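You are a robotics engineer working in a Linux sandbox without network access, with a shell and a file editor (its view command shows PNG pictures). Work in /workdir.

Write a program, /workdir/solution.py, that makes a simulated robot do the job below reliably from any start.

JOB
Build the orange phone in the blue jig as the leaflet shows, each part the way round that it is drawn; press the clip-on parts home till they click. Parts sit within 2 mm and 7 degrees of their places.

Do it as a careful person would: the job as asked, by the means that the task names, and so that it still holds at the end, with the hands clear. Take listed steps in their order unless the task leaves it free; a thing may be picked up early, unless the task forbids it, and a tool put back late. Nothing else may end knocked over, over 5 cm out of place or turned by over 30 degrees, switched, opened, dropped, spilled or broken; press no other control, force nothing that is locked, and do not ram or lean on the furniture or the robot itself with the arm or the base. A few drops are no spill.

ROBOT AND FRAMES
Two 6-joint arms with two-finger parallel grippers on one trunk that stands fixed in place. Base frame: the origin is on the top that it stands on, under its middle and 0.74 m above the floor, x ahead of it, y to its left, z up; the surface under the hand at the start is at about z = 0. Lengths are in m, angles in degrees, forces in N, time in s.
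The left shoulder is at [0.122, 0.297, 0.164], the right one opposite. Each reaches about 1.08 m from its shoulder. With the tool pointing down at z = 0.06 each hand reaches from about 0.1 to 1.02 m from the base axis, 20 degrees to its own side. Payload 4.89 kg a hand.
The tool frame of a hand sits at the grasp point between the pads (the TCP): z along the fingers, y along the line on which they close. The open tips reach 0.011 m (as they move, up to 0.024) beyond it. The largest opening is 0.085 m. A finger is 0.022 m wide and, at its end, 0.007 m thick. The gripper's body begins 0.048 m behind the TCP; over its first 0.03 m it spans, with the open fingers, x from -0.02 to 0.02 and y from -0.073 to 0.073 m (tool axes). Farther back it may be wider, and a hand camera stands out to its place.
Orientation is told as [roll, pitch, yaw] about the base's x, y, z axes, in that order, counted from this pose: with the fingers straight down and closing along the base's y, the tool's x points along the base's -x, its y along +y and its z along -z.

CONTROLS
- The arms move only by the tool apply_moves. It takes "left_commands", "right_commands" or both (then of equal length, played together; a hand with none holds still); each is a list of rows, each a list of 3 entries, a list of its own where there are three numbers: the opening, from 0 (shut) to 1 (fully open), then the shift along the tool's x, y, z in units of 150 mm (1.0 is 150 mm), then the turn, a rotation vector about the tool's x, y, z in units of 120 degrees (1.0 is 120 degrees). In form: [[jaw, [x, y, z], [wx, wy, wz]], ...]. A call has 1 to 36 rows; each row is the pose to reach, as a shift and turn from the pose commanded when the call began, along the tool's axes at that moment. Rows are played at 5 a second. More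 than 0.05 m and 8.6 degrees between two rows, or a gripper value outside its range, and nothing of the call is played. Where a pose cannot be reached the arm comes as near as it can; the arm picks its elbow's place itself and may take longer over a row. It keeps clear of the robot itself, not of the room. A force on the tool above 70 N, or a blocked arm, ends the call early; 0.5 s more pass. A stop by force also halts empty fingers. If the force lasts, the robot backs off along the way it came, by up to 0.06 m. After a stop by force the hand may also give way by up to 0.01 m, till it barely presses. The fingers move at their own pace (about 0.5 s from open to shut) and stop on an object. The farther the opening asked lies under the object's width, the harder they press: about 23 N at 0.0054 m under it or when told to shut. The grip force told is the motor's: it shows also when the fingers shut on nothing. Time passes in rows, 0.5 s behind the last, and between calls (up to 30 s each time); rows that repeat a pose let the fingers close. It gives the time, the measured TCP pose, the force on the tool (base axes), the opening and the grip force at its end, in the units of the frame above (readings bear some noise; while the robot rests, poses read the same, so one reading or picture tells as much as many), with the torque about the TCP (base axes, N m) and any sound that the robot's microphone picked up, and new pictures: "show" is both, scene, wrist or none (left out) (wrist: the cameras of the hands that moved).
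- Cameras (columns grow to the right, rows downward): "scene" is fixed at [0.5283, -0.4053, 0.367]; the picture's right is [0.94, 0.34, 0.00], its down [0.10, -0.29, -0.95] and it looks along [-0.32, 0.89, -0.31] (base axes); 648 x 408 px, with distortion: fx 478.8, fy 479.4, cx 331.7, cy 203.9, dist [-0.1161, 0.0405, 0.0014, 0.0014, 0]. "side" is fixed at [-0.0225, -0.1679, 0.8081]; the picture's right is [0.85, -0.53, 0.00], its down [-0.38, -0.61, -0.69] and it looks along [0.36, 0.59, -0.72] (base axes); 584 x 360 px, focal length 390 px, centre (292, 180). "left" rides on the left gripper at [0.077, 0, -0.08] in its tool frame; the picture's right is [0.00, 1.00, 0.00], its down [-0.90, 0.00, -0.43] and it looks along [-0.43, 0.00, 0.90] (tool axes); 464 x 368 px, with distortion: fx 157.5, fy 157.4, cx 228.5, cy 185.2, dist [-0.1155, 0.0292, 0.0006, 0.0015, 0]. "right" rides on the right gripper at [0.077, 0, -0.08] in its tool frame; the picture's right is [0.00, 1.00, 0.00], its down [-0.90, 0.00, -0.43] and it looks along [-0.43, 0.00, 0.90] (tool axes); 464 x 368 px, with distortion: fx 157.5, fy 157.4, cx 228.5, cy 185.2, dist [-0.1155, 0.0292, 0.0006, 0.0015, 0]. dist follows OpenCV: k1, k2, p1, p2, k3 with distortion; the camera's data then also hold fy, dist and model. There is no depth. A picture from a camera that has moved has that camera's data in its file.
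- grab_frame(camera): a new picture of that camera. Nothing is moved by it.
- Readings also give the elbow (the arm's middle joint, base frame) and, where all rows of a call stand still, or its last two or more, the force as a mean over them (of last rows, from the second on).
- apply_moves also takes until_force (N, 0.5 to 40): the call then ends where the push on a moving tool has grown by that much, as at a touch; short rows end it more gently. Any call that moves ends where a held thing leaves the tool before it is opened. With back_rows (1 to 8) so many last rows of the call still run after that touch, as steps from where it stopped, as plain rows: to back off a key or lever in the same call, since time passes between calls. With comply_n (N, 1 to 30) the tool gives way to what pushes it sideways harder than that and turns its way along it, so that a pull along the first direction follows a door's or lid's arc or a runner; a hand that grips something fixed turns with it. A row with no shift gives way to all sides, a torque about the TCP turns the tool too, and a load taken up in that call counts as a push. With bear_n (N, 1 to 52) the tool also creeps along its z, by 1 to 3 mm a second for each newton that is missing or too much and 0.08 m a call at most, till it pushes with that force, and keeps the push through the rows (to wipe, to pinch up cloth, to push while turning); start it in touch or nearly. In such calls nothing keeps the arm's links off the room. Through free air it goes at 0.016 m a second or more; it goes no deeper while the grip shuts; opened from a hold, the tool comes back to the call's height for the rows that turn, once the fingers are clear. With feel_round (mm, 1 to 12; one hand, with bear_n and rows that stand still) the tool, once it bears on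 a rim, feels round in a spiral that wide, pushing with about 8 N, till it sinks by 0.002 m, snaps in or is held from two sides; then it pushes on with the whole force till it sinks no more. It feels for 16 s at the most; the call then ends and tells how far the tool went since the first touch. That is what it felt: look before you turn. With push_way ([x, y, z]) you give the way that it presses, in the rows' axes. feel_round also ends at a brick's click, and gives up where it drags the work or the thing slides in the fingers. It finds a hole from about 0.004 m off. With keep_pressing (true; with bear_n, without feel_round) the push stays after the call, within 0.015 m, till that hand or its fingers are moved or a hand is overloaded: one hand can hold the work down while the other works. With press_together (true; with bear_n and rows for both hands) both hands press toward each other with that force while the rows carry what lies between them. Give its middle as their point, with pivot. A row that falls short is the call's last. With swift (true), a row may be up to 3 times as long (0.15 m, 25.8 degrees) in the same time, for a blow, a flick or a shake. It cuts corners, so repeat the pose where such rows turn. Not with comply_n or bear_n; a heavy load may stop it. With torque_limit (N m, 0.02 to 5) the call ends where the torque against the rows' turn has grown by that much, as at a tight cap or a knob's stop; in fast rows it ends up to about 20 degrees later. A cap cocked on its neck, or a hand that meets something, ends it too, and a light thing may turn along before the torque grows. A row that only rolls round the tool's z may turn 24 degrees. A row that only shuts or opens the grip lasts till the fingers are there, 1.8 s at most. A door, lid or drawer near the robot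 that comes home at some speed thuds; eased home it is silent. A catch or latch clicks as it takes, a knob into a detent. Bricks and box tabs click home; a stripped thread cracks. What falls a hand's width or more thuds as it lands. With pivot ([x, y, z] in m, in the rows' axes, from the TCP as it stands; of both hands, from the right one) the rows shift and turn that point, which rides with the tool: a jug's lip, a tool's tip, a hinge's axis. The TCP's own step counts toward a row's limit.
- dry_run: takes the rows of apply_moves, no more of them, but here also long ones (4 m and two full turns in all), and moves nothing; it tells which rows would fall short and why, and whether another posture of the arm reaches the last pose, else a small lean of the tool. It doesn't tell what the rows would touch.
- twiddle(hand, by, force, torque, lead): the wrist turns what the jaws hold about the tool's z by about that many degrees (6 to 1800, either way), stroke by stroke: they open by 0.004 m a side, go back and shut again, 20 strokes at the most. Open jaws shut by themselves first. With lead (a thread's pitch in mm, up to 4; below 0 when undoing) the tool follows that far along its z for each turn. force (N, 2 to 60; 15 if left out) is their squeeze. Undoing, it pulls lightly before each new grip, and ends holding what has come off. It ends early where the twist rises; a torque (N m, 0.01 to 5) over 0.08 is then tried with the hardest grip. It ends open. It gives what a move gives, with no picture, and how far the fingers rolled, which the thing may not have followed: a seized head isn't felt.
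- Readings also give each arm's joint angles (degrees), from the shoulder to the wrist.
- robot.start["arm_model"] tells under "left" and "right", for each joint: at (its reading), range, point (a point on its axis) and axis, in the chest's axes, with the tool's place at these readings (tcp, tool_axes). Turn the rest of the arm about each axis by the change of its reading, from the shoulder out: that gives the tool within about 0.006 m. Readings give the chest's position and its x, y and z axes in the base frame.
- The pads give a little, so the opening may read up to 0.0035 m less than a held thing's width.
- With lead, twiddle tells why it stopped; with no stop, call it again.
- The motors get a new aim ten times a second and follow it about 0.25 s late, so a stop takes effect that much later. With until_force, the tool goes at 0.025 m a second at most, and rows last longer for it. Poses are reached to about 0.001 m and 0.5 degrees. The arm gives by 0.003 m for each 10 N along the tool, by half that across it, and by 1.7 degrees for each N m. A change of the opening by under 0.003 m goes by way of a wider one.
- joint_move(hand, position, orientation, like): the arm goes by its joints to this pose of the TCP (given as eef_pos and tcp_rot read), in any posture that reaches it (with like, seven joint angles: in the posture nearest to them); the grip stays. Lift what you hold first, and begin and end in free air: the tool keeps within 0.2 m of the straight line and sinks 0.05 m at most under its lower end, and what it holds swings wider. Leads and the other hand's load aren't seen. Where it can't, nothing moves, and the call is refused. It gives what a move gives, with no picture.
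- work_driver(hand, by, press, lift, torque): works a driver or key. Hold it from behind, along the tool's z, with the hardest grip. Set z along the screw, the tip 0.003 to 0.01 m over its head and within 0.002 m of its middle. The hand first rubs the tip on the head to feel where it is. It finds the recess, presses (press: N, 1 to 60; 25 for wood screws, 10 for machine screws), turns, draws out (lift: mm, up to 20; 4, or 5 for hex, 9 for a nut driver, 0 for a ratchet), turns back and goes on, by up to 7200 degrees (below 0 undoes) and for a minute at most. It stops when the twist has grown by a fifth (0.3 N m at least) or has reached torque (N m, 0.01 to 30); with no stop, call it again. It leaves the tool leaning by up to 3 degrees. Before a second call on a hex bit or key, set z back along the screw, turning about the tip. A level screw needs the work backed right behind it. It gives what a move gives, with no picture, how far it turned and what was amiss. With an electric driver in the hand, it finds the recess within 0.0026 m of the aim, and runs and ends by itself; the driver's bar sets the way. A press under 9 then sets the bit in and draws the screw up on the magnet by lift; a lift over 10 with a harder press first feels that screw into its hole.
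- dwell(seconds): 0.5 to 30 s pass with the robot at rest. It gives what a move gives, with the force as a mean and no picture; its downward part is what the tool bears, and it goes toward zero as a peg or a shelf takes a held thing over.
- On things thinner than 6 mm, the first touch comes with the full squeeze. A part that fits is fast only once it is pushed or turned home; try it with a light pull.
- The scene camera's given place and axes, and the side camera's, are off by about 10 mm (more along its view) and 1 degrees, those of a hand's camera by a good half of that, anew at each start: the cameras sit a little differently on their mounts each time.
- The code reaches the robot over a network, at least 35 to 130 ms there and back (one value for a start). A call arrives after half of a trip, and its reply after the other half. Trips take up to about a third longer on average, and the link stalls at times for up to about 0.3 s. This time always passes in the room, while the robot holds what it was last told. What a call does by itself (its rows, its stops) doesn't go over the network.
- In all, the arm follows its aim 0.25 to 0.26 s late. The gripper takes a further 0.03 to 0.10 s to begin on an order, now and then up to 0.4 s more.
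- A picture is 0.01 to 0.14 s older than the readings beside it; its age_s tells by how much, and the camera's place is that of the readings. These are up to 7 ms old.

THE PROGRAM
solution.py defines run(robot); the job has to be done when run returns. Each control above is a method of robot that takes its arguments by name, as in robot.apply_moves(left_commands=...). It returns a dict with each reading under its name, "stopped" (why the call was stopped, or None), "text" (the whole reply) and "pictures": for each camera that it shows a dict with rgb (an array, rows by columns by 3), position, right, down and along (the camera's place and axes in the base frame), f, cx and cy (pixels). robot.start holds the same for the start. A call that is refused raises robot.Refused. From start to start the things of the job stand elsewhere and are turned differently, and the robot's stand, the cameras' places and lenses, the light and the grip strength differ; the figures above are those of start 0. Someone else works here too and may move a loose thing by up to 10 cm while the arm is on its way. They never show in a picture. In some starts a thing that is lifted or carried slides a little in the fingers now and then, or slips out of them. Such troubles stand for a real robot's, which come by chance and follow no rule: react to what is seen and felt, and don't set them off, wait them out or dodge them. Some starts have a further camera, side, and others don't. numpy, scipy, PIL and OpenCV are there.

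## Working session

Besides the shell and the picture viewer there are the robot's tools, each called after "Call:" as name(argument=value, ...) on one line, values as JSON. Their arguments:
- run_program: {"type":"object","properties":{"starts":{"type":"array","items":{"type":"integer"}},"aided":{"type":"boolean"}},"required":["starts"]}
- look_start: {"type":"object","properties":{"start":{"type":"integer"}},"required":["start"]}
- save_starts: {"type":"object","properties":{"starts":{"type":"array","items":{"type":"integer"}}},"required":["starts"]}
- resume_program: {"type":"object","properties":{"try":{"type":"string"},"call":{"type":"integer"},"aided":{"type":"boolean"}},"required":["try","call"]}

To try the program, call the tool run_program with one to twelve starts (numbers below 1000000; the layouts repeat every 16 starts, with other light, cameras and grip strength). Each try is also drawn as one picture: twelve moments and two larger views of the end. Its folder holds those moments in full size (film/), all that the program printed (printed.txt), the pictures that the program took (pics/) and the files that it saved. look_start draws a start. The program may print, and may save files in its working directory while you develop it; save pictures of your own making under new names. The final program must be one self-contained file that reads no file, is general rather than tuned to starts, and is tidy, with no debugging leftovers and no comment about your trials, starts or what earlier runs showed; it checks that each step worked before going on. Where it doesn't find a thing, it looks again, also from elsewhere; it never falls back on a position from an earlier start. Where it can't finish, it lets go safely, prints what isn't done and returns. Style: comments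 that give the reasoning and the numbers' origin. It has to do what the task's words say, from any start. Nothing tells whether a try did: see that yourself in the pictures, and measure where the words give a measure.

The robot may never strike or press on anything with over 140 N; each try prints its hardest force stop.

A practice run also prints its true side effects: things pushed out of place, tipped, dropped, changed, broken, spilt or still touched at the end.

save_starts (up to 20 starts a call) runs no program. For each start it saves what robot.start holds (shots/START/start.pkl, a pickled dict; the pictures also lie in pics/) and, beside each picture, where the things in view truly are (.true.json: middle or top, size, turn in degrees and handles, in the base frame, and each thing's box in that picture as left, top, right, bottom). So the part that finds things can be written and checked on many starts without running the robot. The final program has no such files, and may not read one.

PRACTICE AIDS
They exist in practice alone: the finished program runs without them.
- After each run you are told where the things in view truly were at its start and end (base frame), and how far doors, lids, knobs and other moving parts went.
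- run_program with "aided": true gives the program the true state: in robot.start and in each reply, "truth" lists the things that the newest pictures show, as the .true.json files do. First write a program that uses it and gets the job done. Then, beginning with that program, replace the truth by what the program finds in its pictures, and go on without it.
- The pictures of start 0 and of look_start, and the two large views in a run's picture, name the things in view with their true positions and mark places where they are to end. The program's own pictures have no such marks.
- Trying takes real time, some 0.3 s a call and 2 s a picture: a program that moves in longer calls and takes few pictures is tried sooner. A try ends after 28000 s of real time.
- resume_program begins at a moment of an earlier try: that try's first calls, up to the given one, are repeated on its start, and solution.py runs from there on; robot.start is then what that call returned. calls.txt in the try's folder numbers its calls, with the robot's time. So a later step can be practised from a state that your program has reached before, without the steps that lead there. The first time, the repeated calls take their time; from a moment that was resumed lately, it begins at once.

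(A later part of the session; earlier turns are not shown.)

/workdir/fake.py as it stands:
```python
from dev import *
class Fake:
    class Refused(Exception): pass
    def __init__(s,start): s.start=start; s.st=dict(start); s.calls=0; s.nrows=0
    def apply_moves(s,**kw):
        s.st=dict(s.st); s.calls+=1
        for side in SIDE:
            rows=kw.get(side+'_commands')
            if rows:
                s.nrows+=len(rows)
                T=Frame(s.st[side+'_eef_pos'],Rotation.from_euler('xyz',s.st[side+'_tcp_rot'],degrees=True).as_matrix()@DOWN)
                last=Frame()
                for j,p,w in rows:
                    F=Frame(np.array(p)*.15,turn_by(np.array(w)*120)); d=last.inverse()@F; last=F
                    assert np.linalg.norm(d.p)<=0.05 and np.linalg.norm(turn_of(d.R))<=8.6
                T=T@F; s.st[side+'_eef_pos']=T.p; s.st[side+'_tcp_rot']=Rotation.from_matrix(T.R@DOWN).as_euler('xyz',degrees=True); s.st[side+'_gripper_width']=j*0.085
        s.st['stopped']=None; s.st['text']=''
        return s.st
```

```bash
cd /workdir && cat src/80_work*
```

```text
# ----------------------------------------------------------------------------------------------
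# Choosing how to take a part
# ----------------------------------------------------------------------------------------------
UNDER_PEDESTAL = 0.005      # a pedestal is 7 mm high, so the tips may reach this far below a part on it
FERRY = 4.0                 # the cost of setting a part down on the way, to take it anew


def alikes(pose, part, seat):
    """The poses that look the same as this one. The first is turned least from the seat, as it was laid out."""
    poses = [pose @ Frame(R=turn_z(turn)) for turn in range(0, 360, part.symmetry or 30)]
    return sorted(poses, key=lambda alike: abs(wrap(alike.yaw - seat.yaw)))


def cluttered(view, tool, width, on_bench):
    """The share of the ground under the open fingers that bears something, or is a tray's raised edge."""
    share = 0.0
    for side in BOTH:
        under = tool([0, side * (width / 2 + PLAY + 0.004), fingertip(width)])
        image, valid = view.plan(Frame(under, turn_z(tool.yaw)), (13, 5), 2 * MM)
        strange = strangeness((image @ COLOUR_AXES).transpose(2, 0, 1)) > 35 ** 2
        share += np.mean(valid & (strange | on_bench & (tint(image)[..., 0] > -0.17))) / 2
    return share


def awkwardness(hand, tools, opening):
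    """For each tool frame the cost of working there; infinite where the arm cannot come, or not from above."""
    gaps = np.minimum(hand.room_for(tools, opening), hand.room_for([tool.shifted(0.04 * UP) for tool in tools], opening))
    stretch = np.linalg.norm([tool.p[:2] - SHOULDER[:2] * [1, SIDE[hand.side]] for tool in tools], axis=1)
    # Leaned toward its camera, the hand has to keep that over the phone and the trays.
    fits = (gaps > MARGIN / 2) & [tool(CAMERA_ON_TOOL)[2] > 0.05 and tool.tilt < 46 for tool in tools]
    return np.where(fits, 40 * np.maximum(0, 0.02 - gaps) + 4 * np.maximum(0, stretch - 0.7), np.inf)


class Plan:
    """A hand takes a part from this pose with this grip, to its seat or, as a ferry, to a better place."""

    def __init__(self, cost, hand, pose, grip, play, ferry):
        self.cost, self.hand, self.pose, self.grip, self.play, self.ferry = cost, hand, pose, grip, play, ferry
        self.tool = pose @ grip.tool


class Planner:
    """Finds one part and the best way to take it; what has failed before is tried last."""

    def __init__(self, finder, part, built):
        self.finder, self.part, self.relief = finder, part, Relief(built)
        self.hands = [hand for hand in finder.rig.hands.values() if hand.phone]
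        self.grips = sorted(all_grips(part, self.relief), key=lambda grip: grip.cost)
        self.last_seen, self.failed = None, []

    def usable_grips(self, hand, pose):
        """Of each kind the best grip for which the fingers have room where the part lies, and their play."""
        if covers(FRAME, self.finder.jig.p, self.finder.jig.yaw, pose.p):
            in_phone = hand.phone.inverse() @ pose
            grips, play = [grip for grip in self.grips if self.relief.headroom(in_phone(grip.points)) > 0], RELEASE
        else:
            raised = self.part.thin and pose.p[2] - hand.bench > (TRAY_TOP + PEDESTAL_TOP) / 2
            grips, play = [grip for grip in self.grips if grip.under <= (UNDER_PEDESTAL if raised else 1e-6 - SKIM)], PLAY
        return list({grip.kind: grip for grip in grips[::-1]}.values()), play

    def plans(self, hand, pose, view):
        seat, found = hand.phone @ self.part.place, []
        grips, play = self.usable_grips(hand, pose)
        poses = alikes(pose, self.part, seat) if play == PLAY else [pose]
        for grip in grips:
            tools = [alike @ grip.tool for alike in poses]
            *costs, at_seat = awkwardness(hand, tools + [seat @ grip.tool], grip.width + 2 * play)
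            for alike, tool, cost in zip(poses, tools, costs):
                if cost == np.inf:
                    continue
                cost += 0.5 * (alike is not poses[0]) + 0.3 * np.linalg.norm(tool.p - hand.tool.p)
                cost += abs(wrap(tool.yaw - hand.tool.yaw)) / 900
                if view and play == PLAY:
                    cost += 8 * cluttered(view, tool, grip.width, pose.p[2] - hand.bench < TRAY_TOP / 2)
                for bad in self.failed:
                    if np.linalg.norm(bad.tool.p - tool.p) < 0.04:
                        cost += 2 * (tool.R[:, 1] @ bad.tool.R[:, 1]) ** 4
                        cost += 2 * (bad.hand is hand and tool.R[:, 0] @ bad.tool.R[:, 0] > 0.9)
                found.append(Plan(cost + grip.cost + at_seat, hand, alike, grip, play, False))
                if grip.under < 0:      # a thin part could not be taken up again from the bench
                    found.append(Plan(cost + grip.weakness + self.grips[0].cost - self.grips[0].weakness + FERRY,
                                      hand, alike, grip, play, True))
        return [plan for plan in found if plan.cost < np.inf]

    def best(self, plans):
        """The cheapest of these plans for which the other arm can get out of the way."""
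        for plan in sorted(plans, key=lambda plan: plan.cost)[:40]:
            hand, ends = plan.hand, [plan.tool] + [plan.hand.phone @ self.part.place @ plan.grip.tool] * (not plan.ferry)
            hull = hand_hull(plan.grip.width + 2 * plan.play)
            if all(hand.other.parks(posture(hand.side, [end, end.shifted(0.05 * UP)], hull)[0]) for end in ends):
                return plan
        return None

    def choose_at(self, point, yaw):
        """The plan for the part near this point, or None if it is not there.

        The hand that takes it has to measure it itself; which hand is best may change with what is seen.
        """
        hands, seen = list(self.hands), {}
        latest = Frame([*point[:2], PEDESTAL_TOP], turn_z(yaw)), None
        while hands:
            plans = [plan for hand in hands for plan in self.plans(hand, *seen.get(hand, latest))]
            for plan in plans:
                plan.cost += 0.7 * (plan.hand not in seen)
            plan = self.best(plans)
            if plan and plan.hand in seen:
                return plan
            if seen and not plan:
                break
            hand = plan.hand if plan else max(hands, key=lambda hand: SIDE[hand.side] * point[1])
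            try:
                latest = seen[hand] = self.finder.inspect(hand, self.part, point)
            except Trouble as trouble:
                print(f"  {trouble}")
                hands.remove(hand)
                continue
            if not latest:
                return None
            point = on_level(latest[0])
            self.last_seen = (point, latest[0].yaw)
        if seen:
            raise Trouble("no hand can take it from where it lies")
        return None

    def choose(self):
        for point, yaw in self.finder.whereabouts(self.part, self.last_seen):
            plan = self.choose_at(point, yaw)
            if plan:
                return plan
        return None


# ----------------------------------------------------------------------------------------------
# Building the phone
# ----------------------------------------------------------------------------------------------
SQUEEZE = 0.005         # the opening asked for lies this far under the part's width, which gives about 20 N
ATTEMPTS = 5


def confirm(hand, grip):
    """A held part keeps the pads within about 1 mm of its width."""
    if not -1.5 * MM < hand.opening - grip.width < 1.8 * MM:
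        raise Trouble(f"the fingers stand {hand.opening / MM:.1f} mm apart instead of {grip.width / MM:.1f}")


class Fitter:
    """Brings one part from wherever it is to its place in the phone."""

    def __init__(self, finder, part, built):
        self.rig, self.finder, self.part, self.built = finder.rig, finder, part, built
        self.planner = Planner(finder, part, built)
        self.held = None        # the part's pose in the tool's axes while it is carried
        self.doubted = None

    def sight(self, plan):
        """A last look from just above the part, since someone may have moved it meanwhile."""
        now, compared = fit([plan.hand.look()], self.part.shape, plan.pose, "xy", SOFTS[1:])
        print(f"  hover {(plan.pose.inverse() @ now).p / MM} expl {agreement(compared):.2f}")  #D
        # From here steel can look just like the tray, so a place that was measured twice is believed.
        twice = self.doubted and np.linalg.norm(self.doubted.p - plan.pose.p) < 0.002
        if not twice and (agreement(compared) < 0.1 or np.linalg.norm(now.p - plan.pose.p) > 0.003):
            self.doubted = plan.pose
            self.planner.failed.remove(plan)
            raise Trouble("it does not show where it was seen")

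    def pick(self, plan):
        hand, grip, out = plan.hand, plan.grip, plan.pose.R[:, 2]
        hand.jaw = grip.width + 2 * plan.play
        hand.travel(plan.tool.shifted(0.018 * out), [plan.tool])
        self.sight(plan)
        tool = hand.lower(plan.tool, out)
        hand.settle(tool, (0.8, 0.6, 0.25))
        # Closing centres the part between the pads and turns it square to them.
        held, wanted = hand.tool.inverse() @ plan.pose.shifted(tool.p - plan.tool.p), grip.tool.inverse()
        held = Frame([held.p[0], wanted.p[1], held.p[2]], wanted.R)
        hand.set_jaw(grip.width - SQUEEZE)
        print(f"  grip c{grip.closing} l{grip.lean} d {grip.depth / MM:.1f} short {grip.short / MM:.1f} cost {plan.cost:.1f} ferry {plan.ferry} {hand.side}: w {(hand.opening - grip.width) / MM:.1f} f {hand.reading('gripper_force')} {hand.force}")  #D
        confirm(hand, grip)
        # No part weighs 1 N; a tray or the phone that came along would pull with 2 N or more.
        stopped = hand.rows([hand.aim.shifted(height * MM * out) for height in (1.5, 4, 4, 4, 4)])
        print(f"  lift {hand.force}")  #D
        if stopped or hand.force[2] < -1.8:
            hand.rows([tool])
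            raise Trouble("it does not come up by itself")
        self.held = held
        ends = np.abs(self.part.shape.points).max(0)
        hand.load = [[*held(ends * [i, j, 0.5]), 0.005] for i, j in CORNERS]
        hand.rise(0.022, out)
        self.check_hold(plan)

    def check_hold(self, plan):
        """Makes sure that the part is still between the pads and has not slid along them."""
        hand, part = plan.hand, self.part
        view = hand.look()
        confirm(hand, plan.grip)
        expected = view.tool @ self.held
        pose, (compared,) = fit([view], part.shape, expected, "yx"[plan.grip.closing // 90 % 2], SOFTS[1:])
        slid = np.linalg.norm(pose.p - expected.p)
        print(f"  in hand {(expected.inverse() @ pose).p / MM} expl {compared.explained:.2f} w {(hand.opening - plan.grip.width) / MM:.1f} f {hand.reading('gripper_force')}")  #D
        # This one slanted view, half hidden by the fingers, is good to about 2 mm.
        if compared.explained > 0.4 and slid > 2.5 * MM:
            self.held = view.tool.inverse() @ pose
            raise Trouble(f"it has slid by {slid / MM:.1f} mm in the fingers")

    def set_down(self, plan, goal, hover, careful=False):
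        """Lets the held part down onto what is under the goal pose, from this height on by feel, and lets go."""
        hand, tool = plan.hand, goal @ self.held.inverse()
        hand.travel(tool.shifted((hover + 0.012) * UP), [tool])
        if careful:
            self.check_hold(plan)
        hand.settle(hand.lower(tool.shifted(hover * UP)), (0.3, 0.3, 0.8) if careful else (0.8, 0.8, 1.2))
        confirm(hand, plan.grip)
        hand.bear(2, int(1.5 * hover / MM) + 5)     # at 2 N it creeps 0.7 mm a row
        if hand.force[2] < 0.8:
            hand.bear(2, 5)
        print(f"  down {(goal.inverse() @ hand.tool @ self.held).p / MM} {hand.force} {self.rig.sounds}")  #D
        self.let_go(plan)
        hand.rise(hover + 0.012)

    def let_go(self, plan):
        pose = plan.hand.tool @ self.held
        self.planner.last_seen, self.held, plan.hand.load = (on_level(pose), pose.yaw), None, []
        plan.hand.set_jaw(plan.grip.width + 2 * RELEASE)

    def put_aside(self, plan):
        """Sets the held part down on a bare spot of the bench, turned as it will sit in the phone if possible."""
        hand, yaw = plan.hand, plan.hand.phone.yaw
        for spot in self.finder.bare_spots(hand, self.part.shape.reach + 0.025):
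            goals = [Frame(spot, turn_z(yaw + turn)) for turn in (0, 45, -45, 90, -90, 135, -135, 180)]
            costs = awkwardness(hand, [goal @ self.held.inverse() for goal in goals], plan.grip.width + 2 * PLAY)
            if costs.min() < np.inf:
                return self.set_down(plan, goals[int(np.argmin(costs))], 0.006)
        raise Trouble("there is no bare spot to set it down on")

    def check_seat(self, hand):
        """Looks whether the part lies in its place; returns where the phone shows."""
        part, seat = self.part, hand.phone @ self.part.place
        view = self.rig.look_at(seat([0, 0, part.shape.level]), CLOSE + 0.3 * part.shape.reach, hands=[hand])
        if not view:
            return hand.phone
        phone, _ = fit([view], assembly(self.built + [part]), hand.phone, "xyZ", SOFTS[1:])
        phone = phone if np.linalg.norm(phone.p - hand.phone.p) < 2 * MM else hand.phone
        seat = phone @ part.place
        pose, (compared,) = fit([view], part.shape, seat, "xy" + "Z" * bool(part.symmetry), SOFTS[1:])
        off = seat.inverse() @ pose
        print(f"  placed {off.p[:2] / MM} {off.yaw:.1f} expl {compared.explained:.2f}; phone {(hand.phone.inverse() @ phone).p[:2] / MM} {(hand.phone.inverse() @ phone).yaw:.2f} {self.rig.sounds}")  #D
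        # Dark parts hardly show against the phone; for them the touch that follows has to tell.
        if compared.explained > 0.35 and (np.linalg.norm(off.p) > 1.5 * MM or abs(off.yaw) > 6) and not self.rig.clicked:
            raise Trouble(f"it lies {np.linalg.norm(off.p) / MM:.1f} mm and {abs(off.yaw):.0f} degrees off its place")
        return phone

    def come_over(self, hand, spot):
        """Brings the shut fingertips to 5 mm over a spot of the seated part; returns the tool that touches it."""
        costs, tools = zip(*[(cost, hand.phone @ tool) for cost, tool in press_tools(self.part, spot, self.planner.relief)])
        costs += awkwardness(hand, tools, 0.0) + [abs(wrap(tool.yaw - hand.tool.yaw)) / 300 for tool in tools]
        hand.jaw = 0.0
        for tool in [tools[index] for index in np.argsort(costs)[:4] if costs[index] < np.inf]:
            try:
                hand.travel(tool.shifted(0.018 * UP), [tool])
            except Trouble as trouble:
                print(f"  pressing another way: {trouble}")
                continue
            hand.settle(hand.lower(tool.shifted(0.005 * UP)), (0.8, 0.8, 1.2))
            return tool
        raise Trouble("the fingers cannot get over it")

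    def press(self, hand):
        """Feels the part's height with the shut fingertips, and presses it till it is home."""
        part = self.part
        for spot in part.presses:
            tool = self.come_over(hand, spot)
            hand.bear(2, 13)
            for force in (5, 10, 18, 30):       # the clips take about 10 N at most
                hand.bear(force, 4)
                proud = (hand.tool.p - tool.p)[2]
                print(f"  press {hand.force[2]:.0f}N: {proud / MM:.2f} {self.rig.sounds}")  #D
                home = self.rig.clicked and force >= 10 if part.clips else proud < MM
                if home or not -2 * MM < proud < 3.5 * MM:
                    break
            hand.rise(0.02)
            # The walls of the pockets are 2 mm high, and the arm reads heights to about 0.5 mm.
            if not self.rig.clicked and not -1.4 * MM < proud < MM:
                raise Trouble(f"its top feels {proud / MM:+.1f} mm off its height")
        if part.clips and not self.rig.clicked:
            raise Trouble("it does not click")

    def recover(self, plan):
        """After a trouble: what is still held is set down where it can be taken again, and the hand comes up."""
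        hand = plan.hand
        try:
            if self.held:
                confirm(hand, plan.grip)
                if plan.grip.under < 0:
                    self.put_aside(plan)
                else:
                    self.set_down(plan, plan.pose, 0.006)
        except Trouble as trouble:
            print(f"  {trouble}")
            if plan.grip.width - hand.opening < 1.5 * MM:
                for _ in range(4):      # down to whatever lies under it
                    if hand.force[2] < 0.8:
                        hand.bear(2, 36)
            self.let_go(plan)
        if hand.jaw < hand.opening - MM:
            hand.set_jaw(hand.opening + 2 * RELEASE)
        if hand.tool.p[2] < TRAVEL_HEIGHT - 0.01:
            hand.rise(0.03)

    def attempt(self, plan):
        """One go at the part. Returns whether it is home."""
        hand, part = plan.hand, self.part
        self.planner.failed.append(plan)
        self.rig.sounds = []
        self.pick(plan)
        if plan.ferry:
            self.put_aside(plan)
            return False
        self.set_down(plan, hand.phone @ part.place, max(part.shape.height + MM, plan.grip.short + 3 * MM), careful=True)
        phone = self.check_seat(hand)
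        self.press(hand)
        # The frame has 0.5 mm of play in the jig, and one view measures it to about 0.3 mm.
        change = offset(phone, hand.phone) * (0.4 if self.built else 1)
        for each in self.planner.hands:
            each.phone = nudged(each.phone, change)
        return True

    def fit_in(self):
        """Brings the part home, trying again from wherever it then is. Returns whether that worked."""
        for _ in range(ATTEMPTS):
            plan = None
            try:
                plan = self.planner.choose()
                if not plan:
                    print(f"  the {self.part.name} is not to be found")
                    return False
                if self.attempt(plan):
                    return True
            except Trouble as trouble:
                print(f"  {self.part.name}: {trouble}")
                if plan:
                    self.recover(plan)
                    if self.part.clips and self.rig.clicked:    # it is fast, and must not be pulled at
                        return True
        return False


def withdraw(rig):
    """Lets go of anything still held, and takes both hands up and away from the work."""
    for hand in rig.hands.values():
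        try:
            if hand.jaw < hand.opening - MM:
                hand.set_jaw(hand.opening + 2 * RELEASE)
            if hand.tool.p[2] < TRAVEL_HEIGHT:
                hand.rise(0.03)
            for height in (0.25, 0.18):
                goal = hand.tool.shifted((height - hand.tool.p[2]) * UP)
                path = hand.tool.p[2] < height - 0.03 and hand.path_to(goal)
                if path:
                    hand.follow(path)
        except (Trouble, rig.robot.Refused) as trouble:
            print(f"  {trouble}")


def run(robot):
    rig, built = Rig(robot), []
    try:
        finder = Finder(rig)
        finder.start()
        # Later parts would cover a missing one, so the work ends at the first that does not go in.
        for part in PARTS:
            if not Fitter(finder, part, built).fit_in():
                break
            built.append(finder.wanted.pop(0))
            print(f"{part.name}: in place" + ", clicked home" * part.clips)
    except (Trouble, robot.Refused) as trouble:
        print(f"stopping: {trouble}")
    withdraw(rig)
    missing = [part.name for part in PARTS if part not in built]
    print("Not done: " + ", ".join(missing) if missing else "The phone is built.")
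```

```bash
cd /workdir && cat src/70_find* src/20_room*
```

```text
# ----------------------------------------------------------------------------------------------
# Finding the jig and the parts
# ----------------------------------------------------------------------------------------------
CLOSE = 0.135                   # the nearest view that keeps the fingertips 0.04 m over the bench
DOUBTFUL, SURE = 0.3, 0.62      # a look-alike explains up to half of a close view, the right part more
TRAY_TOP, PEDESTAL_TOP = 5.8 * MM, 12.8 * MM        # over the bench, by touch


def agreement(compared):
    return np.mean([c.explained for c in compared])


def merit(compared):
    return (agreement(compared) + np.mean([c.likeness for c in compared])) / 2


def measure(views, part, point, yaw, levels):
    """How well the views agree with a part, and its pose.

    The first view shows it at this point (on SEARCH_LEVEL) with about this yaw. Pictures tell a small
    part's height only to a few mm, so it is put on one of the levels (height, head start) that it can
    lie on, unless it clearly fits better askew or higher up.
    """
    shape, eye = part.shape, views[0].camera.p
    turn, softs = "Z" * bool(part.symmetry), SOFTS if part.long else SOFTS[1:]
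    tries = []
    for foot, head_start in levels:
        top = eye + (point - eye) * (eye[2] - foot - shape.level) / (eye[2] - point[2])
        for flip in (0, 180) if part.symmetry == 360 else (0,):
            pose, compared = fit(views, shape, Frame(top - shape.level * UP, turn_z(yaw + flip)), "xy" + turn, softs)
            tries.append((merit(compared) + head_start, pose, compared))
    _, pose, compared = max(tries, key=lambda result: result[0])
    # A long part may lie with one end on the edge of a tray or of the jig.
    for free, gain in (("xyz" + turn, 0.08), ("xyzXYZ", 0.03))[:1 + part.long]:
        loose, also = fit(views, shape, pose, free, softs)
        if merit(also) > merit(compared) + gain and (loose.tilt > 1.5 or loose.p[2] > pose.p[2] + 1.5 * MM):
            pose, compared = loose, also
    return agreement(compared), pose


def on_level(pose):
    return np.array([*pose.p[:2], SEARCH_LEVEL])


def covers(shape, centre, yaw, point):
    """Whether the point lies on a shape with this centre and yaw, or within 3 mm of it."""
    return np.all(np.abs((point - centre) @ turn_z(yaw))[:2] < np.abs(shape.points[:, :2]).max(0) + 3 * MM)


def jig_marks(view, jig):
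    """How clearly the red arrow and the white lettering lie where they do on a jig with this pose.

    Either may have a part on it. The camera may still sit 0.01 m off, hence the wide windows.
    """
    image, _ = view.plan(jig.shifted(JIG.level * UP), (200, 128), MM)
    arrow = np.percentile(tint(image[:24, 52:76])[..., 0], 95)
    across = np.log(image[55:145, :32, 0] + 4).mean(0)
    lettering = np.max(across[6:-6] - np.maximum(across[:-12], across[12:]))
    return max(arrow, 0) + max(lettering, 0)


class Finder:
    """Knows the bench from the hand cameras' pictures."""

    def __init__(self, rig):
        self.rig = rig
        self.overview = [hand.take_in(rig.reply["pictures"][side]) for side, hand in rig.hands.items()]
        self.side_wall, self.back_wall, self.leaflet = survey_room(rig.room, self.overview, 0.015)
        self.jig, self.leads, self.known, self.wanted = None, {}, {}, list(PARTS)

    def survey(self, spacing=0.19, shift=0.0):
        """Views of the whole bench, from the side wall to 1.1 m from it; beyond that lies another job."""
        columns = self.side_wall - np.arange(0.13 + shift, 1.1, spacing)
        rows = np.arange(0.15 + shift / 2, self.back_wall - 0.05, spacing)
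        views = []
        for point in [np.array([x, y, 0]) for i, y in enumerate(columns) for x in rows[::(-1) ** i]]:
            x, y, _ = self.leaflet.inverse()(point)
            if x < 0 or abs(y) > 0.21:
                views.append(self.rig.look_at(point, 1.25 * spacing))
        return [view for view in views if view]

    def hits(self, views, shape, symmetry):
        """Where the views show something like the shape, the likeliest first: (score, point, yaw)."""
        found = []
        for view in views:
            for score, point, yaw in search(view, shape, symmetry, count=4):
                # Slanted views show the sides too, which the search does not draw.
                score -= 0.15 * (np.linalg.norm((point - view.camera.p)[:2]) / view.camera.p[2]) ** 2
                if score > 0.1 and self.side_wall - point[1] < 1.15 and not self.rig.room.hides(view.camera.p, point):
                    found.append((score, point, yaw))
        found.sort(key=lambda hit: -hit[0])
        return [hit for i, hit in enumerate(found) if all(np.linalg.norm(hit[1] - other[1]) > 0.02 for other in found[:i])]

    def sort_out(self, views):
        """For each part still wanted, the places to look for it. A place goes first to the part most like it."""
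        hits = [(hit, part) for part in self.wanted for hit in self.hits(views, part.shape, part.symmetry)
                if not covers(FRAME, self.jig.p, self.jig.yaw, hit[1])]
        taken, leads = {}, {part: [] for part in self.wanted}
        for (score, point, yaw), part in sorted(hits, key=lambda entry: -entry[0][0]):
            if part not in taken and not any(covers(other.shape, *place, point) for other, place in taken.items()):
                taken[part] = (point, yaw)
                leads[part].insert(0, (point, yaw))
            elif score > 0.25:
                leads[part].append((point, yaw))
        return leads

    def start(self):
        """Finds the jig, then each hand measures the bench's height, its camera's mount and the jig's place."""
        for shift in (0.0, 0.09):
            self.overview += self.survey(shift=shift)
            for _, point, _ in self.hits(self.overview, JIG, 360)[:2]:
                if self.jig_near(point):
                    for hand in self.rig.hands.values():
                        self.touch_pad(hand)
                        self.calibrate(hand)
                    self.side_wall, self.back_wall, self.leaflet = survey_room(self.rig.room, self.overview, 0.006)
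                    self.leads = self.sort_out(self.overview[2:])
                    return
        raise Trouble("the jig is not to be seen")

    def jig_near(self, point):
        """Whether a closer view shows the jig near this point, and which way round it lies."""
        view = self.rig.look_at(point, 0.2)
        for score, point, yaw in self.hits([view], JIG, 360)[:1] if view else []:
            ends = [Frame([*point[:2], 0], turn_z(yaw + turn)) for turn in (0, 180)]
            marks = [jig_marks(view, end) for end in ends]
            print(f"  jig {score:.2f} ends", np.round(marks, 2))  #D
            if score > 0.35 and abs(marks[0] - marks[1]) > 0.3:
                self.jig = ends[int(np.argmax(marks))]
        return self.jig is not None

    def touch_pad(self, hand):
        """The bench's height as this arm reads it, by a light touch on the jig's pad."""
        hand.jaw = 0.0
        tools = [self.jig @ nip_frame([x, 0, JIG_PAD * MM + 0.008], closing, 0, 0.0)
                 for x in (0, 0.04, -0.04) for closing in (0, 90, 180, 270)]
        tools = [tool for tool, gap in zip(tools, hand.room_for(tools)) if gap > MARGIN]
        for tool in sorted(tools, key=lambda tool: abs(wrap(tool.yaw - hand.tool.yaw)))[:3]:
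            try:
                hand.travel(tool.shifted(0.02 * UP))
                hand.look()
                hand.go(tool)
            except Trouble as trouble:
                print(f"  touching elsewhere: {trouble}")
                continue
            hand.bear(2, 20)
            hand.bear(3, 4)
            bench = hand.tool.p[2] - fingertip(0) - JIG_PAD * MM
            print(f"  {hand.side} touch {bench / MM:.2f} {hand.force}")  #D
            hand.rise(0.02)
            if abs(bench) < 3 * MM:     # the robot stands on the bench, so anything else was not the pad
                hand.bench = bench
                return

    def calibrate(self, hand):
        """Turning the hand between views of the jig tells the camera's offset from the jig's."""
        views = []
        for distances in ((0.15, 0.19), (0.21, 0.17)):
            for index, roll in enumerate((-150, -90, -30, 30, 90, 150)):
                yaw = SIDE[hand.side] * (posture(hand.side, [tool_frame(self.jig.p, 0)])[2][0] + roll)
                point = self.jig([(-0.04, 0.04, 0)[index % 3], 0, 0.01])
                view = self.rig.look_at(point, distances[index % 2], yaw=yaw, hands=[hand])
                views += [view] if view else []
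            if len(views) >= 3:
                pose, explained = calibrate(views, JIG, Frame([*self.jig.p[:2], hand.bench], self.jig.R))
                print(f"  {hand.side} mount", (hand.mount.error.p / MM).round(2), turn_of(hand.mount.error.R).round(2), (pose.p / MM).round(2), round(pose.yaw, 2), np.round(explained, 2))  #D
                if np.median(explained) > 0.4:      # a good fit explains about 0.6
                    self.jig, hand.phone, hand.mount.known = pose, pose.shifted(JIG_PAD * MM * UP), True
                    return
                hand.mount.error = Frame()
        print(f"  the {hand.side} hand gets no good views of the jig, and is left out")

    def whereabouts(self, part, last_seen):
        """Places to look for a part, ever more widely: (point, yaw). Places known to hold another are left out."""
        def open_leads(leads):
            others = [other for other in self.wanted if other is not part]
            return (lead for lead in leads if not any(
                covers(other.shape, *self.known[other], lead[0]) for other in others if other in self.known))

        leads = list(open_leads([lead for lead in (last_seen, self.known.get(part)) if lead] + self.leads[part][:4]))
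        first = 1 if last_seen else 2
        yield from open_leads(leads[:first])
        if leads:
            # It may have been moved by 0.1 m. The fingers hide one side, so the hand turns and looks again.
            views = [self.rig.look_at(leads[0][0], 0.21)]
            if views[0]:
                views.append(self.rig.look_at(leads[0][0], 0.21, yaw=views[0].tool.yaw, hands=[self.rig.hands[views[0].side]]))
            yield from open_leads(self.sort_out([view for view in views if view])[part][:2])
        yield from open_leads(leads[first:])
        for spacing, shift in ((0.19, 0.09), (0.14, 0.0)):
            self.overview = self.survey(spacing, shift)
            self.leads = self.sort_out(self.overview)
            yield from open_leads(self.leads[part][:4])

    def levels(self, hand, part, point):
        """The heights at which a part's foot can be at this point, each with its head start in the choice."""
        if covers(FRAME, self.jig.p, self.jig.yaw, point):
            return [(hand.phone.p[2] + part.place.p[2] + rise * MM, 0) for rise in (0, 2, 4, 7)]
        if covers(JIG, self.jig.p, self.jig.yaw, point):
            return [(hand.bench + JIG.level, 0)]
        # Taken too high, a part is only missed; taken too low, the pads hold its pedestal and lift the tray.
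        return [(hand.bench, 0), (hand.bench + TRAY_TOP, 0), (hand.bench + PEDESTAL_TOP - part.shape.sag, 0.05)]

    def match(self, hand, views, part, point):
        """How well the part fits what two close views show near the point, and its pose there."""
        on_jig, best = covers(JIG, self.jig.p, self.jig.yaw, point), (0.0, None)
        for pair in (views, views[::-1]):
            for score, found, yaw in search(pair[0], part.shape, part.symmetry, point, 1, on_jig):
                if score > 0.22 and best[0] < SURE and not self.rig.room.hides(pair[0].camera.p, found):
                    best = max(best, measure(pair, part, found, yaw, self.levels(hand, part, found)), key=lambda result: result[0])
        return best

    def inspect(self, hand, part, point):
        """The part's pose and the view of it from above, if close views show it near this point."""
        distance = CLOSE + 0.4 * part.shape.reach
        above = self.rig.look_at(point, distance, hands=[hand])
        if not above:
            raise Trouble(f"the {hand.side} hand gets no view of {point.round(3)}")
        # A second view from 30 degrees to the side gives the height, and is free of the metals' glare.
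        ray = unit(above.camera.p - point)
        aside = above.tool.R[:, 1] * (-1 if ray @ above.tool.R[:, 1] > 0 else 1)
        views = [above, self.rig.look_at(point, distance, unit(ray + 0.58 * aside), hands=[hand]) or above]
        agreed, pose = self.match(hand, views, part, point)
        print(f"  {hand.side} seen", pose and (pose.p / MM).round(1), pose and f"{pose.yaw:.1f} tilt {pose.tilt:.1f} agreed {agreed:.2f}")  #D
        if agreed < DOUBTFUL:
            return None
        for other in self.wanted if agreed < SURE else []:
            better, there = self.match(hand, views, other, on_level(pose)) if other is not part else (0, None)
            if better > agreed and covers(other.shape, there.p, there.yaw, pose.p):
                print(f"  that is the {other.name} {better:.2f}")  #D
                self.known[other] = (on_level(there), there.yaw)
                return None
        return pose, above

    def bare_spots(self, hand, radius):
        """Places with nothing but bench within this radius, as a fresh view confirms; near the jig first."""
        step, size, middle = 0.005, (121, 161), Frame([0.4, self.jig.p[1], hand.bench])
        green, seen = bench_maps(self.overview, middle, size, step)
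        room = step * cv2.distanceTransform(np.pad(green > 0.7 * seen, 1).astype(np.uint8), cv2.DIST_L2, 3)[1:-1, 1:-1]
        spots = [middle([*(cell - np.array(size) // 2) * step, 0]) for cell in np.argwhere(room > radius)]
        # An upright tool has the most freedom from 0.33 m off both shoulders on.
        spots.sort(key=lambda spot: np.linalg.norm(spot - self.jig.p) + 5 * sum(
            max(0, 0.33 - np.linalg.norm(spot[:2] - SHOULDER[:2] * [1, side])) for side in BOTH))
        for _ in range(4):
            view = spots and self.rig.look_at(spots[0], CLOSE + radius, hands=[hand])
            if view:
                green, seen = bench_maps([view], Frame(spots[0]), (25, 25), radius / 15)
                if green.sum() > 0.97 * seen.sum():
                    yield spots[0]
            spots = [spot for spot in spots if np.linalg.norm(spot - spots[0]) > 0.06]
# ----------------------------------------------------------------------------------------------
# The room: walls and the leaflet, from where the green bench top ends
# ----------------------------------------------------------------------------------------------
def bench_maps(views, frame, size, step):
    """Per cell of the bench plane: in how many views it is green, and in how many it shows at all."""
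    green, seen = np.zeros(size, np.float32), np.zeros(size, np.float32)
    for view in views:
        image, valid = view.plan(frame, size, step)
        tints = tint(cv2.GaussianBlur(image, (0, 0), 0.7))
        likely = valid & (tints[..., 0] < -0.15) & (tints[..., 1] < -0.03)
        if likely.sum() > 200:
            bench = np.median(tints[likely], 0)
            green += valid & (np.linalg.norm(tints - bench, axis=-1) < 0.42 * np.linalg.norm(bench))
            seen += valid
    return green, seen


def bench_end(bench, other):
    """The row of a map at which a wall stands, square to the robot: a long straight border with little
    bench beyond it. Some there may be, since the bench's light tints a wall green in places."""
    border = (bench[:-3] & other[3:]).sum(1)
    beyond = bench.sum() - np.cumsum(bench.sum(1))[:-3]
    return np.argmax(border - beyond / 30)


def survey_room(room, views, doubt):
    """Puts the side wall, the back wall and the leaflet into the room, each grown by doubt (m)."""
    step, size, middle = 0.004, (240, 560), np.array([0.42, 0.15, 0.0])
    green, seen = bench_maps(views, Frame(middle), size, step)
    x, y = [middle[i] + (np.arange(size[i]) - (size[i] - 1) / 2) * step for i in (0, 1)]
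    bench = cv2.morphologyEx((green > 0).astype(np.uint8), cv2.MORPH_OPEN, np.ones((3, 3), np.uint8)) > 0
    other = ~bench & (seen > 0)
    side_wall, back_wall = y[bench_end(bench.T, other.T)], x[bench_end(bench, other)]
    room.put("side wall", Frame([0, side_wall - doubt, 0]), [((0, -1, 0), (0, 0, 0))])
    room.put("back wall", Frame([back_wall - doubt, 0, 0]), [((-1, 0, 0), (0, 0, 0))])

    # The leaflet is an A3 sheet leaning back at 60 degrees on a foot 0.19 m deep. No view shows green
    # within that footprint, and some show green right round it.
    width, depth = 0.42, 0.19
    evidence = np.where(green > 0, 1.0, np.where(seen > 0, -1.0, 0.0)).astype(np.float32)
    u, v = np.meshgrid(np.arange(-12, 48) * step, np.arange(-66, 67) * step, indexing="ij")
    best = (-np.inf,)
    for yaw in np.arange(-10, 10.1, 0.5):
        a, b, _ = np.moveaxis(np.stack([u, v, 0 * u], -1) @ turn_z(yaw), -1, 0)
        outside = np.maximum(-a, abs(b) - width / 2)
        weights = np.where(outside < -0.016, -0.2, np.where(outside < 0.016, np.clip(outside / step, -1, 1), 0))
        scores = cv2.matchTemplate(evidence, (weights * (a < depth - 0.03)).astype(np.float32), cv2.TM_CCORR)
        scores[x[12:][:len(scores)] > back_wall - depth + 0.03] = -np.inf
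        scores[x[12:][:len(scores)] < back_wall - depth - 0.12] = -np.inf
        scores[:, y[66:][:scores.shape[1]] > side_wall - width / 2] = -np.inf
        scores[:, y[66:][:scores.shape[1]] < side_wall - 1.0] = -np.inf
        row, column = np.unravel_index(scores.argmax(), scores.shape)
        if scores[row, column] > best[0]:
            best = (scores[row, column], Frame([x[row + 12], y[column + 66], 0], turn_z(yaw)))
    leaflet = best[1]
    slope = [((-0.866, 0, 0.5), (-doubt, 0, 0)), ((0, 0, 1), (0, 0, 0.26 + doubt))]
    room.put("leaflet", leaflet, slope + [((0, s, 0), (0, s * (width / 2 + doubt), 0)) for s in (1, -1)])
    # Another job's leaflet stands farther right, over 0.5 m on.
    room.put("next leaflet", Frame(leaflet.p - [0.03, 0.65, 0]), slope + [((0, 1, 0), (0, 0, 0))])
    return side_wall, back_wall, leaflet
```

```bash
cd /workdir && cat src/35_parts* src/38_search* v/reach.py
```

```text
# ----------------------------------------------------------------------------------------------
# The jig and the parts. All sizes are in mm, measured in close pictures of the hand cameras.
# ----------------------------------------------------------------------------------------------
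CORNERS = [(i, j) for i in BOTH for j in BOTH]


def rim(outline, bottom, top, colour="black", closed=True):
    """The thin walls round a pocket. They lean outward, so they funnel a part in."""
    walls = []
    for a, b in zip(outline[:None if closed else -1], np.roll(outline, -1, 0)):
        out = unit(np.array([b[1] - a[1], a[0] - b[0]]))
        foot = np.array([a, b, b + 0.7 * out, a + 0.7 * out])
        walls += solid(foot + 0.45 * out, bottom, top, colour, foot)
    return walls


def block(length, width, height, colour, *details):
    return Shape(height, solid(box(0, 0, length, width), 0, height, colour), *details)


def bracket(length, *details):
    """A thin plate on two legs."""
    legs = [solid(box(0, s * 27.5, length - 2, 1), 0, 8, "leg") for s in BOTH]
    return Shape(8.8, *legs, solid(box(0, 0, length, 56.7), 8, 8.8, "black"), *details)


JIG_PAD = 15.8
JIG = Shape(
    7.9, solid(box(0, 0, 198, 111, 6), 0, 7.9, "blue"), mark(np.array([[-82, 10], [-96.3, 0], [-82, -10]]), 7.9, "red"),
    solid(box(0, 0, 133, 49), 7.9, JIG_PAD, "black"), mark(box(0, -46, 108, 8), 7.9, "text"),
    *[solid(disc(91 * i, 47 * j, 6.3), 7.9, 9, "steel") + solid(box(60.5 * i, 33.5 * j, 18, 4), 7.9, 20.7, "white")
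      + solid(box(71.5 * i, 22.2 * j, 4, 18), 7.9, 20.7, "white") for i, j in CORNERS])

PLATE, POSTS, BOARD = 3.3, 5.0, 6.2         # heights of the frame's floor, its posts and the boards' faces
FRAME = Shape(
    PLATE, solid(box(0, 0, 138, 62, 5), 0, 1.6, "glass"), solid(box(0, 0, 133.7, 57.8, 4), 1.6, PLATE, "plate"),
    mark(np.array([[-32.5, -2], [-39.7, -7], [-32.5, -12]]), PLATE, "red"),
    *[rim(outline, PLATE, 5.3) for outline in (box(-57.5, -17, 13.6, 9.6), box(-58.5, 0, 9.6, 13.6), box(-58.5, 17, 10.6, 10.6),
                                               box(54, 16.5, 17.6, 17.6), disc(54, -19.5, 11.6))],
    *[rim(([17, 0] + [i, j] * np.array([[24.3, 17.3], [24.3, 26.3], [15.3, 26.3]]))[::i * j], PLATE, 5.3, closed=False)
      for i, j in CORNERS],
    *[solid(disc(x, y, 4.6), PLATE, POSTS, "post") for x, y in ((-45, 21), (-29.5, 0), (-14, -21), (48, 3), (60, 3))],
    *[solid(disc(x, y, 4.6), PLATE, POSTS, "gold") + solid(disc(x, y, 0.8), POSTS, 7.5, "gold", disc(x, y, 2))
      for x, y in ((-45, -21), (-14, 21), (48, -8), (60, -8))])

MAIN_BOARD = block(
    38.6, 52.8, 1.2, "board", *[mark(disc(15.3 * s, 20.7 * s, 2.7), 1.2, "hole") for s in BOTH],
    rim(box(-10.5, 16.5, 14.4, 14.4), 1.2, 3), rim(box(-10.5, 0, 11.4, 11.4), 1.2, 3),
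    rim(box(8.5, -9.5, 14.2, 8.2), 1.2, 3, "steel"), solid(box(14.5, -21, 4, 8), 1.2, 2.5, "white"),
    *[mark(outline, 1.2, "gold") for outline in (box(-10.5, 16.5, 9, 3), box(-10.5, 0, 6, 3), box(8, 6.5, 18, 18),
                                                 box(-7.5, -16, 10, 12), *[box(x, -9.5, 1.2, 5) for x in (4.5, 8.5, 12.5)])],
    solid(box(8, 6.5, 16, 16), 1.2, 3, "black"), solid(box(-7.5, -16, 8, 10), 1.2, 3, "black"))

PORT_BOARD = block(
    19.8, 17.6, 1.2, "navy", *[mark(disc(6 * s, -5, 2.8), 1.2, "hole") for s in BOTH],
    solid(box(-5.5, 3.1, 4, 8), 1.2, 2.5, "white"), solid(box(6.3, 3.1, 7.1, 8.6), 1.2, 4.3, "steel"))

LINK_STRIP = Shape(
    1.7, solid(np.array([[-10, -14.1], [10, 7.1], [10, 14.1], [-10, -7.1]]), 1, 1.7, "orange"),
    *[solid(box(20 * s, 10.6 * s, 20.3, 7), 1, 1.7, "orange") + solid(box(31.75 * s, 10.6 * s, 6, 9), 0, 2.2, "black")
      + mark(box(31.75 * s, 10.6 * s, 5, 7.4), 2.2, "steel") for s in BOTH], sag=1)

BACK_COVER = Shape(
    13.5, solid(box(0, 0, 138, 62, 5), 0, 13.5, "orange"), rim(box(-40, 8.25, 15.3, 33.4), 13.5, 14.9, "rust"),
    *[mark(disc(x, y, diameter), 13.5, "hole") for x, y, diameter in ((-40, 16.5, 9.8), (-40, 0, 8.6), (-20.5, 0, 13.8))],
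    mark(box(24, 0, 44, 12), 13.5, "text"))


class Part:
    """A part and its place in the phone.

    place: x, y and the foot's height in the frame's axes. symmetry: the turn (degrees) after which it
    looks the same, 0 if round. sides: length, width and top of the faces that the pads can hold.
    presses: the spots (x, y, height) on which it is pressed home. clips: whether it clicks in.
    """

    def __init__(self, name, shape, place, symmetry, sides, presses=None, clips=False):
        self.name, self.shape, self.symmetry, self.clips = name, shape, symmetry, clips
        self.place = Frame(np.array(place) * MM)
        self.sides = np.array(sides) * MM
        self.thin = self.sides[2] < 3 * MM      # the fingertips have to reach below its foot
        self.long = shape.reach > 0.02
        self.presses = np.array(presses) * MM if presses else np.array([[0, 0, shape.height]])


def shield(length, width, colour, hole_x, hole_y):
    return block(length, width, 3.9, colour, *[mark(disc(hole_x * i, hole_y * j, 1.15), 3.9, "black") for i, j in CORNERS])


# In the leaflet's order. Within a step, each part comes while the fingers still have room beside it.
PARTS = [
    Part("phone frame", FRAME, (0, 0, 0), 360, (138, 62, 1.6), [(10, 0, PLATE)]),
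    Part("headphone jack", block(12.6, 8.6, 5, "red", *[mark(box(0, 2 * s, 9, 1.1), 5, "gold") for s in BOTH]),
         (-57.5, -17, PLATE), 180, (12.6, 8.6, 5)),
    Part("earpiece", block(8.6, 12.6, 5, "white", mark(box(0, 0, 4, 9, 1.7), 5, "grey")),
         (-58.5, 0, PLATE), 180, (8.6, 12.6, 5)),
    Part("selfie camera", block(9.6, 9.6, 4.7, "purple", solid(disc(0, 0, 6.5), 4.7, 4.9, "black")),
         (-58.5, 17, PLATE), 90, (9.6, 9.6, 4.7)),
    Part("vibration motor", Shape(4, solid(disc(0, 0, 10.6), 0, 4, "steel"), mark(disc(0, 0, 8.4), 4, "azure")),
         (54, -19.5, PLATE + 0.5), 0, (10.6, 10.6, 4)),
    Part("loudspeaker", block(16.6, 16.6, 5, "black", mark(disc(0, 0, 13), 5, "grey")),
         (54, 16.5, PLATE), 90, (16.6, 16.6, 5)),
    Part("main board", MAIN_BOARD, (-29.5, 0, POSTS), 360, (38.6, 52.8, 1.1), [(4, 0, 3)]),
    Part("port board", PORT_BOARD, (54, -3, POSTS), 360, (19.8, 99, 1.2), [(5, 3, 4.3)]),
    Part("wide camera", block(10.6, 10.6, 4.3, "brass", solid(disc(0, 0, 7.7), 4.3, 5.8, "black")),
         (-40, 0, BOARD), 90, (10.6, 10.6, 4.2), clips=True),
    Part("main camera", block(13.6, 13.6, 4.2, "black", solid(disc(0, 0, 9.4), 4.2, 5.7, "ring"), mark(disc(0, 0, 5.5), 5.7, "lens")),
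         (-40, 16.5, BOARD), 90, (13.6, 13.6, 4.2), clips=True),
    Part("square shield", shield(17.7, 17.7, "steel", 4.5, 4.5), (-21.5, 6.5, BOARD), 90, (17.7, 17.7, 3.9), clips=True),
    Part("card reader", block(13.8, 7.9, 3.8, "yellow", mark(box(0, 0, 9, 4.9), 3.8, "steel")),
         (-21, -9.5, BOARD), 180, (13.8, 7.9, 3.8), clips=True),
    Part("copper shield", shield(9.8, 11.8, "copper", 2.5, 3), (-37, -16, BOARD), 180, (9.8, 11.8, 3.9), clips=True),
    Part("battery", block(47.4, 51.6, 5.3, "teal", mark(box(-19.6, 0, 7.1, 50.6), 5.3, "cream"),
                          mark(box(4, -1, 33.5, 41), 5.3, "text")),
         (17, 0, PLATE), 360, (47.4, 51.6, 5.3)),
    Part("link strip", LINK_STRIP, (16.75, -10.5, 7.6), 180, (69.5, 99, 2), [(31.75 * s, 10.6 * s, 2.2) for s in BOTH],
         clips=True),
    Part("large bracket", bracket(38.7, mark(disc(-10.5, 16.5, 11.8), 8.8, "hole"), mark(disc(-10.5, 0, 10), 8.8, "hole"),
                                  mark(box(8, 21, 12, 3), 8.8, "gold"), mark(box(8, -19, 12, 8), 8.8, "gold"),
                                  rim(disc(8.9, 0, 12.5), 8.8, 10.3, "ring")),
         (-29.5, 0, PLATE), 360, (38.7, 56.7, 8.8), [(4, 0, 10.3)], clips=True),
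    Part("small bracket", bracket(18.8, *[mark(box(0, 18 * s, 12, 6), 8.8, "gold") for s in BOTH]),
         (54, 0, PLATE), 180, (18.8, 56.7, 8.8), clips=True),
    Part("fingerprint reader", Shape(3.9, solid(disc(0, 0, 11.7), 0, 3.9, "green"), mark(disc(0, 0, 11.7), 3.9, "steel"),
                                     mark(disc(0, 0, 9.4), 3.91, "green")),
         (-20.6, 0, PLATE + 8.8), 0, (11.7, 11.7, 3.9)),
    Part("back cover", BACK_COVER, (0, 0, 2.5), 360, (138, 62, 13.5), [(0, 0, 13.5)], clips=True),
    Part("camera cover", Shape(3.9, solid(box(0, 0, 14.7, 32.6, 2), 0, 3.9, "slate"),
                               *[mark(disc(0, 8.2 * s, 8.6), 3.9, "ring") + mark(disc(0, 8.2 * s, 5.5), 3.91, "lens") for s in BOTH]),
         (-40, 8.25, 16), 180, (14.7, 32.6, 3.9), clips=True),
]


def assembly(parts):
    """The shape of these parts in their places."""
    solids = [(part.place(top), part.place(foot), colour) for part in parts for top, foot, colour in part.shape.solids]
    return Shape(POSTS, solids)


# ----------------------------------------------------------------------------------------------
# Searching pictures for a shape
# ----------------------------------------------------------------------------------------------
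SEARCH_LEVEL = 0.012        # about the middle between the tops of parts on the bench and on pedestals
TRAY = np.array([133, 144, 127], np.float32)
GRAIN = 10                  # the variance that the pictures' grain leaves in a cell


def templates(shape, paints, symmetry, step, pixel):
    """For each yaw: the shape's colours from straight above, the ground's share, and a window round it."""
    half = int(shape.reach / step) + 4
    shares = shape.draw(np.array([0, 0, 1.0]), np.zeros(2), (2 * half + 1,) * 2, step)
    # From one yaw to the next the far corner moves by about two cells.
    yaws = np.linspace(0, symmetry, max(1, round(np.radians(symmetry) * shape.reach / step / 2)), endpoint=False)
    for paint in paints:
        layers = blur(np.dstack([shares @ paint @ COLOUR_AXES, 1 - shares[..., 0], shape.lettered(shares)]), 0.8)
        layers[..., 1:3] = blur(layers[..., 1:3], 0.7 * pixel / step)     # the cameras smear hue more than brightness
        for yaw in yaws:
            turned = cv2.warpAffine(layers, cv2.getRotationMatrix2D((half, half), yaw, 1), layers.shape[:2])
            cover, text = turned[..., 3], turned[..., 4]
            shade = 1 - 0.4 * blur(cover, 0.004 / step)     # a soft shadow lies round each thing
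            yield yaw, turned[..., :3].transpose(2, 0, 1), (1 - cover) * shade, np.minimum(1, 3 * blur(cover, 1.5)) - 0.9 * text


def strangeness(ground):
    """Squared distance of colours (first axis) from those of bench, tray or both, in light or shade."""
    usual = np.array([BENCH, TRAY]) @ COLOUR_AXES
    amounts = np.tensordot(np.linalg.pinv(usual.T), ground, 1)
    light = amounts.sum(0)
    tray = np.clip(amounts[1] / np.maximum(light, 0.1), -0.2, 1.1)
    return ((ground - np.clip(light, 0.55, 1.5) * np.tensordot(usual.T, [1 - tray, tray], 1)) ** 2).sum(0)


def search(view, shape, symmetry, near=None, count=2, any_ground=False):
    """The places in a view that look most like the shape lying face up: (score, point, yaw) each.

    The score is the share of the contrast in the window that the shape explains, given the best ground
    colour and brightness. The points lie at SEARCH_LEVEL.
    """
    eye = view.camera.p
    height = eye[2] - SEARCH_LEVEL
    step = max(0.9 * height / view.focal[0], np.ptp(shape.points[:, :2], axis=0).min() / (10 if near is None else 16))
    # The search goes out to 45 degrees from the vertical, or 0.025 m round a given point.
    size = cv2.getOptimalDFTSize(2 * int(((height if near is None else 0.025) + shape.reach) / step) + 9)
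    centre = Frame([*(eye if near is None else near)[:2], SEARCH_LEVEL])
    fine = 1 if step < 1.5 * height / view.focal[0] else 3
    image, valid = view.plan(centre, (fine * size,) * 2, step / fine)
    image = blur(cv2.resize(image, (size, size), interpolation=cv2.INTER_AREA), 0.5) @ COLOUR_AXES
    valid = cv2.resize(valid.astype(np.float32), (size, size), interpolation=cv2.INTER_AREA)
    image, power, valid = [rfft2(layers) for layers in (image.transpose(2, 0, 1), (image ** 2).sum(-1), valid)]

    def summed(spectrum):
        """For each place of the template's corner, the sum over the template."""
        return irfft2(spectrum, (size, size))[..., :size - len(window) + 1, :size - len(window) + 1]

    best = best_yaw = 0
    paints = shape.paints[:1] if near is None else shape.paints
    for yaw, paint, ground, window in templates(shape, paints, symmetry, step, height / view.focal[0]):
        area, bare = window.sum(), np.sum(ground ** 2 * window)
        overlap = np.tensordot(paint, ground * window, 2)[:, None, None] / bare
        paint = paint - ground * overlap
        kernels = rfft2(np.array([*paint * window, ground * window / bare, window]), (size, size)).conj()
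        along, round_it = summed((image * kernels[:3]).sum(0)), summed(image * kernels[3])
        norm, total = np.sum(paint ** 2 * window), summed(power * kernels[4])
        gain = np.clip(along / norm, *BRIGHTNESS)
        miss = total - bare * (round_it ** 2).sum(0) - 2 * gain * along + gain ** 2 * norm
        miss += 0 if any_ground else bare * strangeness(round_it - gain * overlap)
        contrast = total - (summed(image * kernels[4]) ** 2).sum(0) / area
        score = 1 - (miss + GRAIN * area) / (contrast + GRAIN * area)
        score[summed(valid * kernels[4]) < 0.9 * area] = 0
        best, best_yaw = np.maximum(best, score), np.where(score > best, yaw, best_yaw)
    found = []
    for _ in range(count):
        cell = np.unravel_index(best.argmax(), best.shape)
        if best[cell] > 0:
            found.append((best[cell], centre([*(np.array(cell) - (len(best) - 1) / 2) * step, 0]), best_yaw[cell]))
        cv2.circle(best, (int(cell[1]), int(cell[0])), len(window) // 2, 0, -1)
    return found


import sys; sys.path.insert(0,'/workdir')
from fake import *
L=pickle.load(open('/workdir/v/layouts.pkl','rb')); J=pickle.load(open('/workdir/jigs.pkl','rb'))
FOOT={'card reader':0.0}
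def setup(s):
    rig=Rig(Fake(startof(s))); f=Finder(rig); survey_room(rig.room,f.overview,0.006)
    y=round((J[s][1][1]-0.035)/0.05)*0.05+0.035; x=0.28 if J[s][1][0]<0.3 else 0.33
    f.jig=Frame([x,y,0],turn_z(-90))
    for h in rig.hands.values(): h.phone=f.jig.shifted(JIG_PAD*MM*UP); h.mount.known=True
    return rig,f
GR={}
for s in map(int,sys.argv[1:]):
    rig,f=setup(s); t0=time.time(); out=[]
    for i,part in enumerate(PARTS):
        if part.name not in L[s]: continue
        c,yaw=L[s][part.name]
        if part not in GR: GR[part]=Planner(f,part,PARTS[:i])
        P=GR[part]; P.finder=f; P.hands=list(rig.hands.values())
        foot=PEDESTAL_TOP-part.shape.sag if c[2]>0.011 else TRAY_TOP if c[2]>0.005 else 0
        pose=Frame([c[0],c[1],foot],turn_z(yaw))
        plan=P.best([p for h in P.hands for p in P.plans(h,pose,None)])
        if not plan: print(s,part.name,'NO PLAN',c); continue
        g=plan.grip; extra=plan.cost-P.grips[0].cost; note=''
        try:
            h=plan.hand
            if not list(islice(h.vantages(pose.p,CLOSE),1)): note+=' NOVIEW'
            h.travel(next(h.vantages(pose.p,CLOSE))[1])
            h.jaw=g.width+2*PLAY; h.travel(plan.tool.shifted(0.018*UP),[plan.tool]); h.jaw=g.width; h.hold()
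            held=g.tool.inverse(); ends=np.abs(part.shape.points).max(0); h.load=[[*held(ends*[a,b,0.5]),0.005] for a,b in CORNERS]
            if not plan.ferry:
                T=h.phone@part.place@g.tool; h.travel(T.shifted(0.02*UP),[T])
        except (Trouble,StopIteration) as e: note+=f' TROUBLE {e}'
        h.load=[]
        if extra>1.5 or note or g.lean: print(f'{s:2d} {part.name:18s} {np.round(c[:2],3)} {plan.hand.side:5s} c{g.closing} l{g.lean} d{g.depth/MM:.1f} short {g.short/MM:.1f} extra {extra:.1f}',"FERRY"*plan.ferry,note,flush=True)
    print('--',s,f'{time.time()-t0:.0f}s',flush=True)
```

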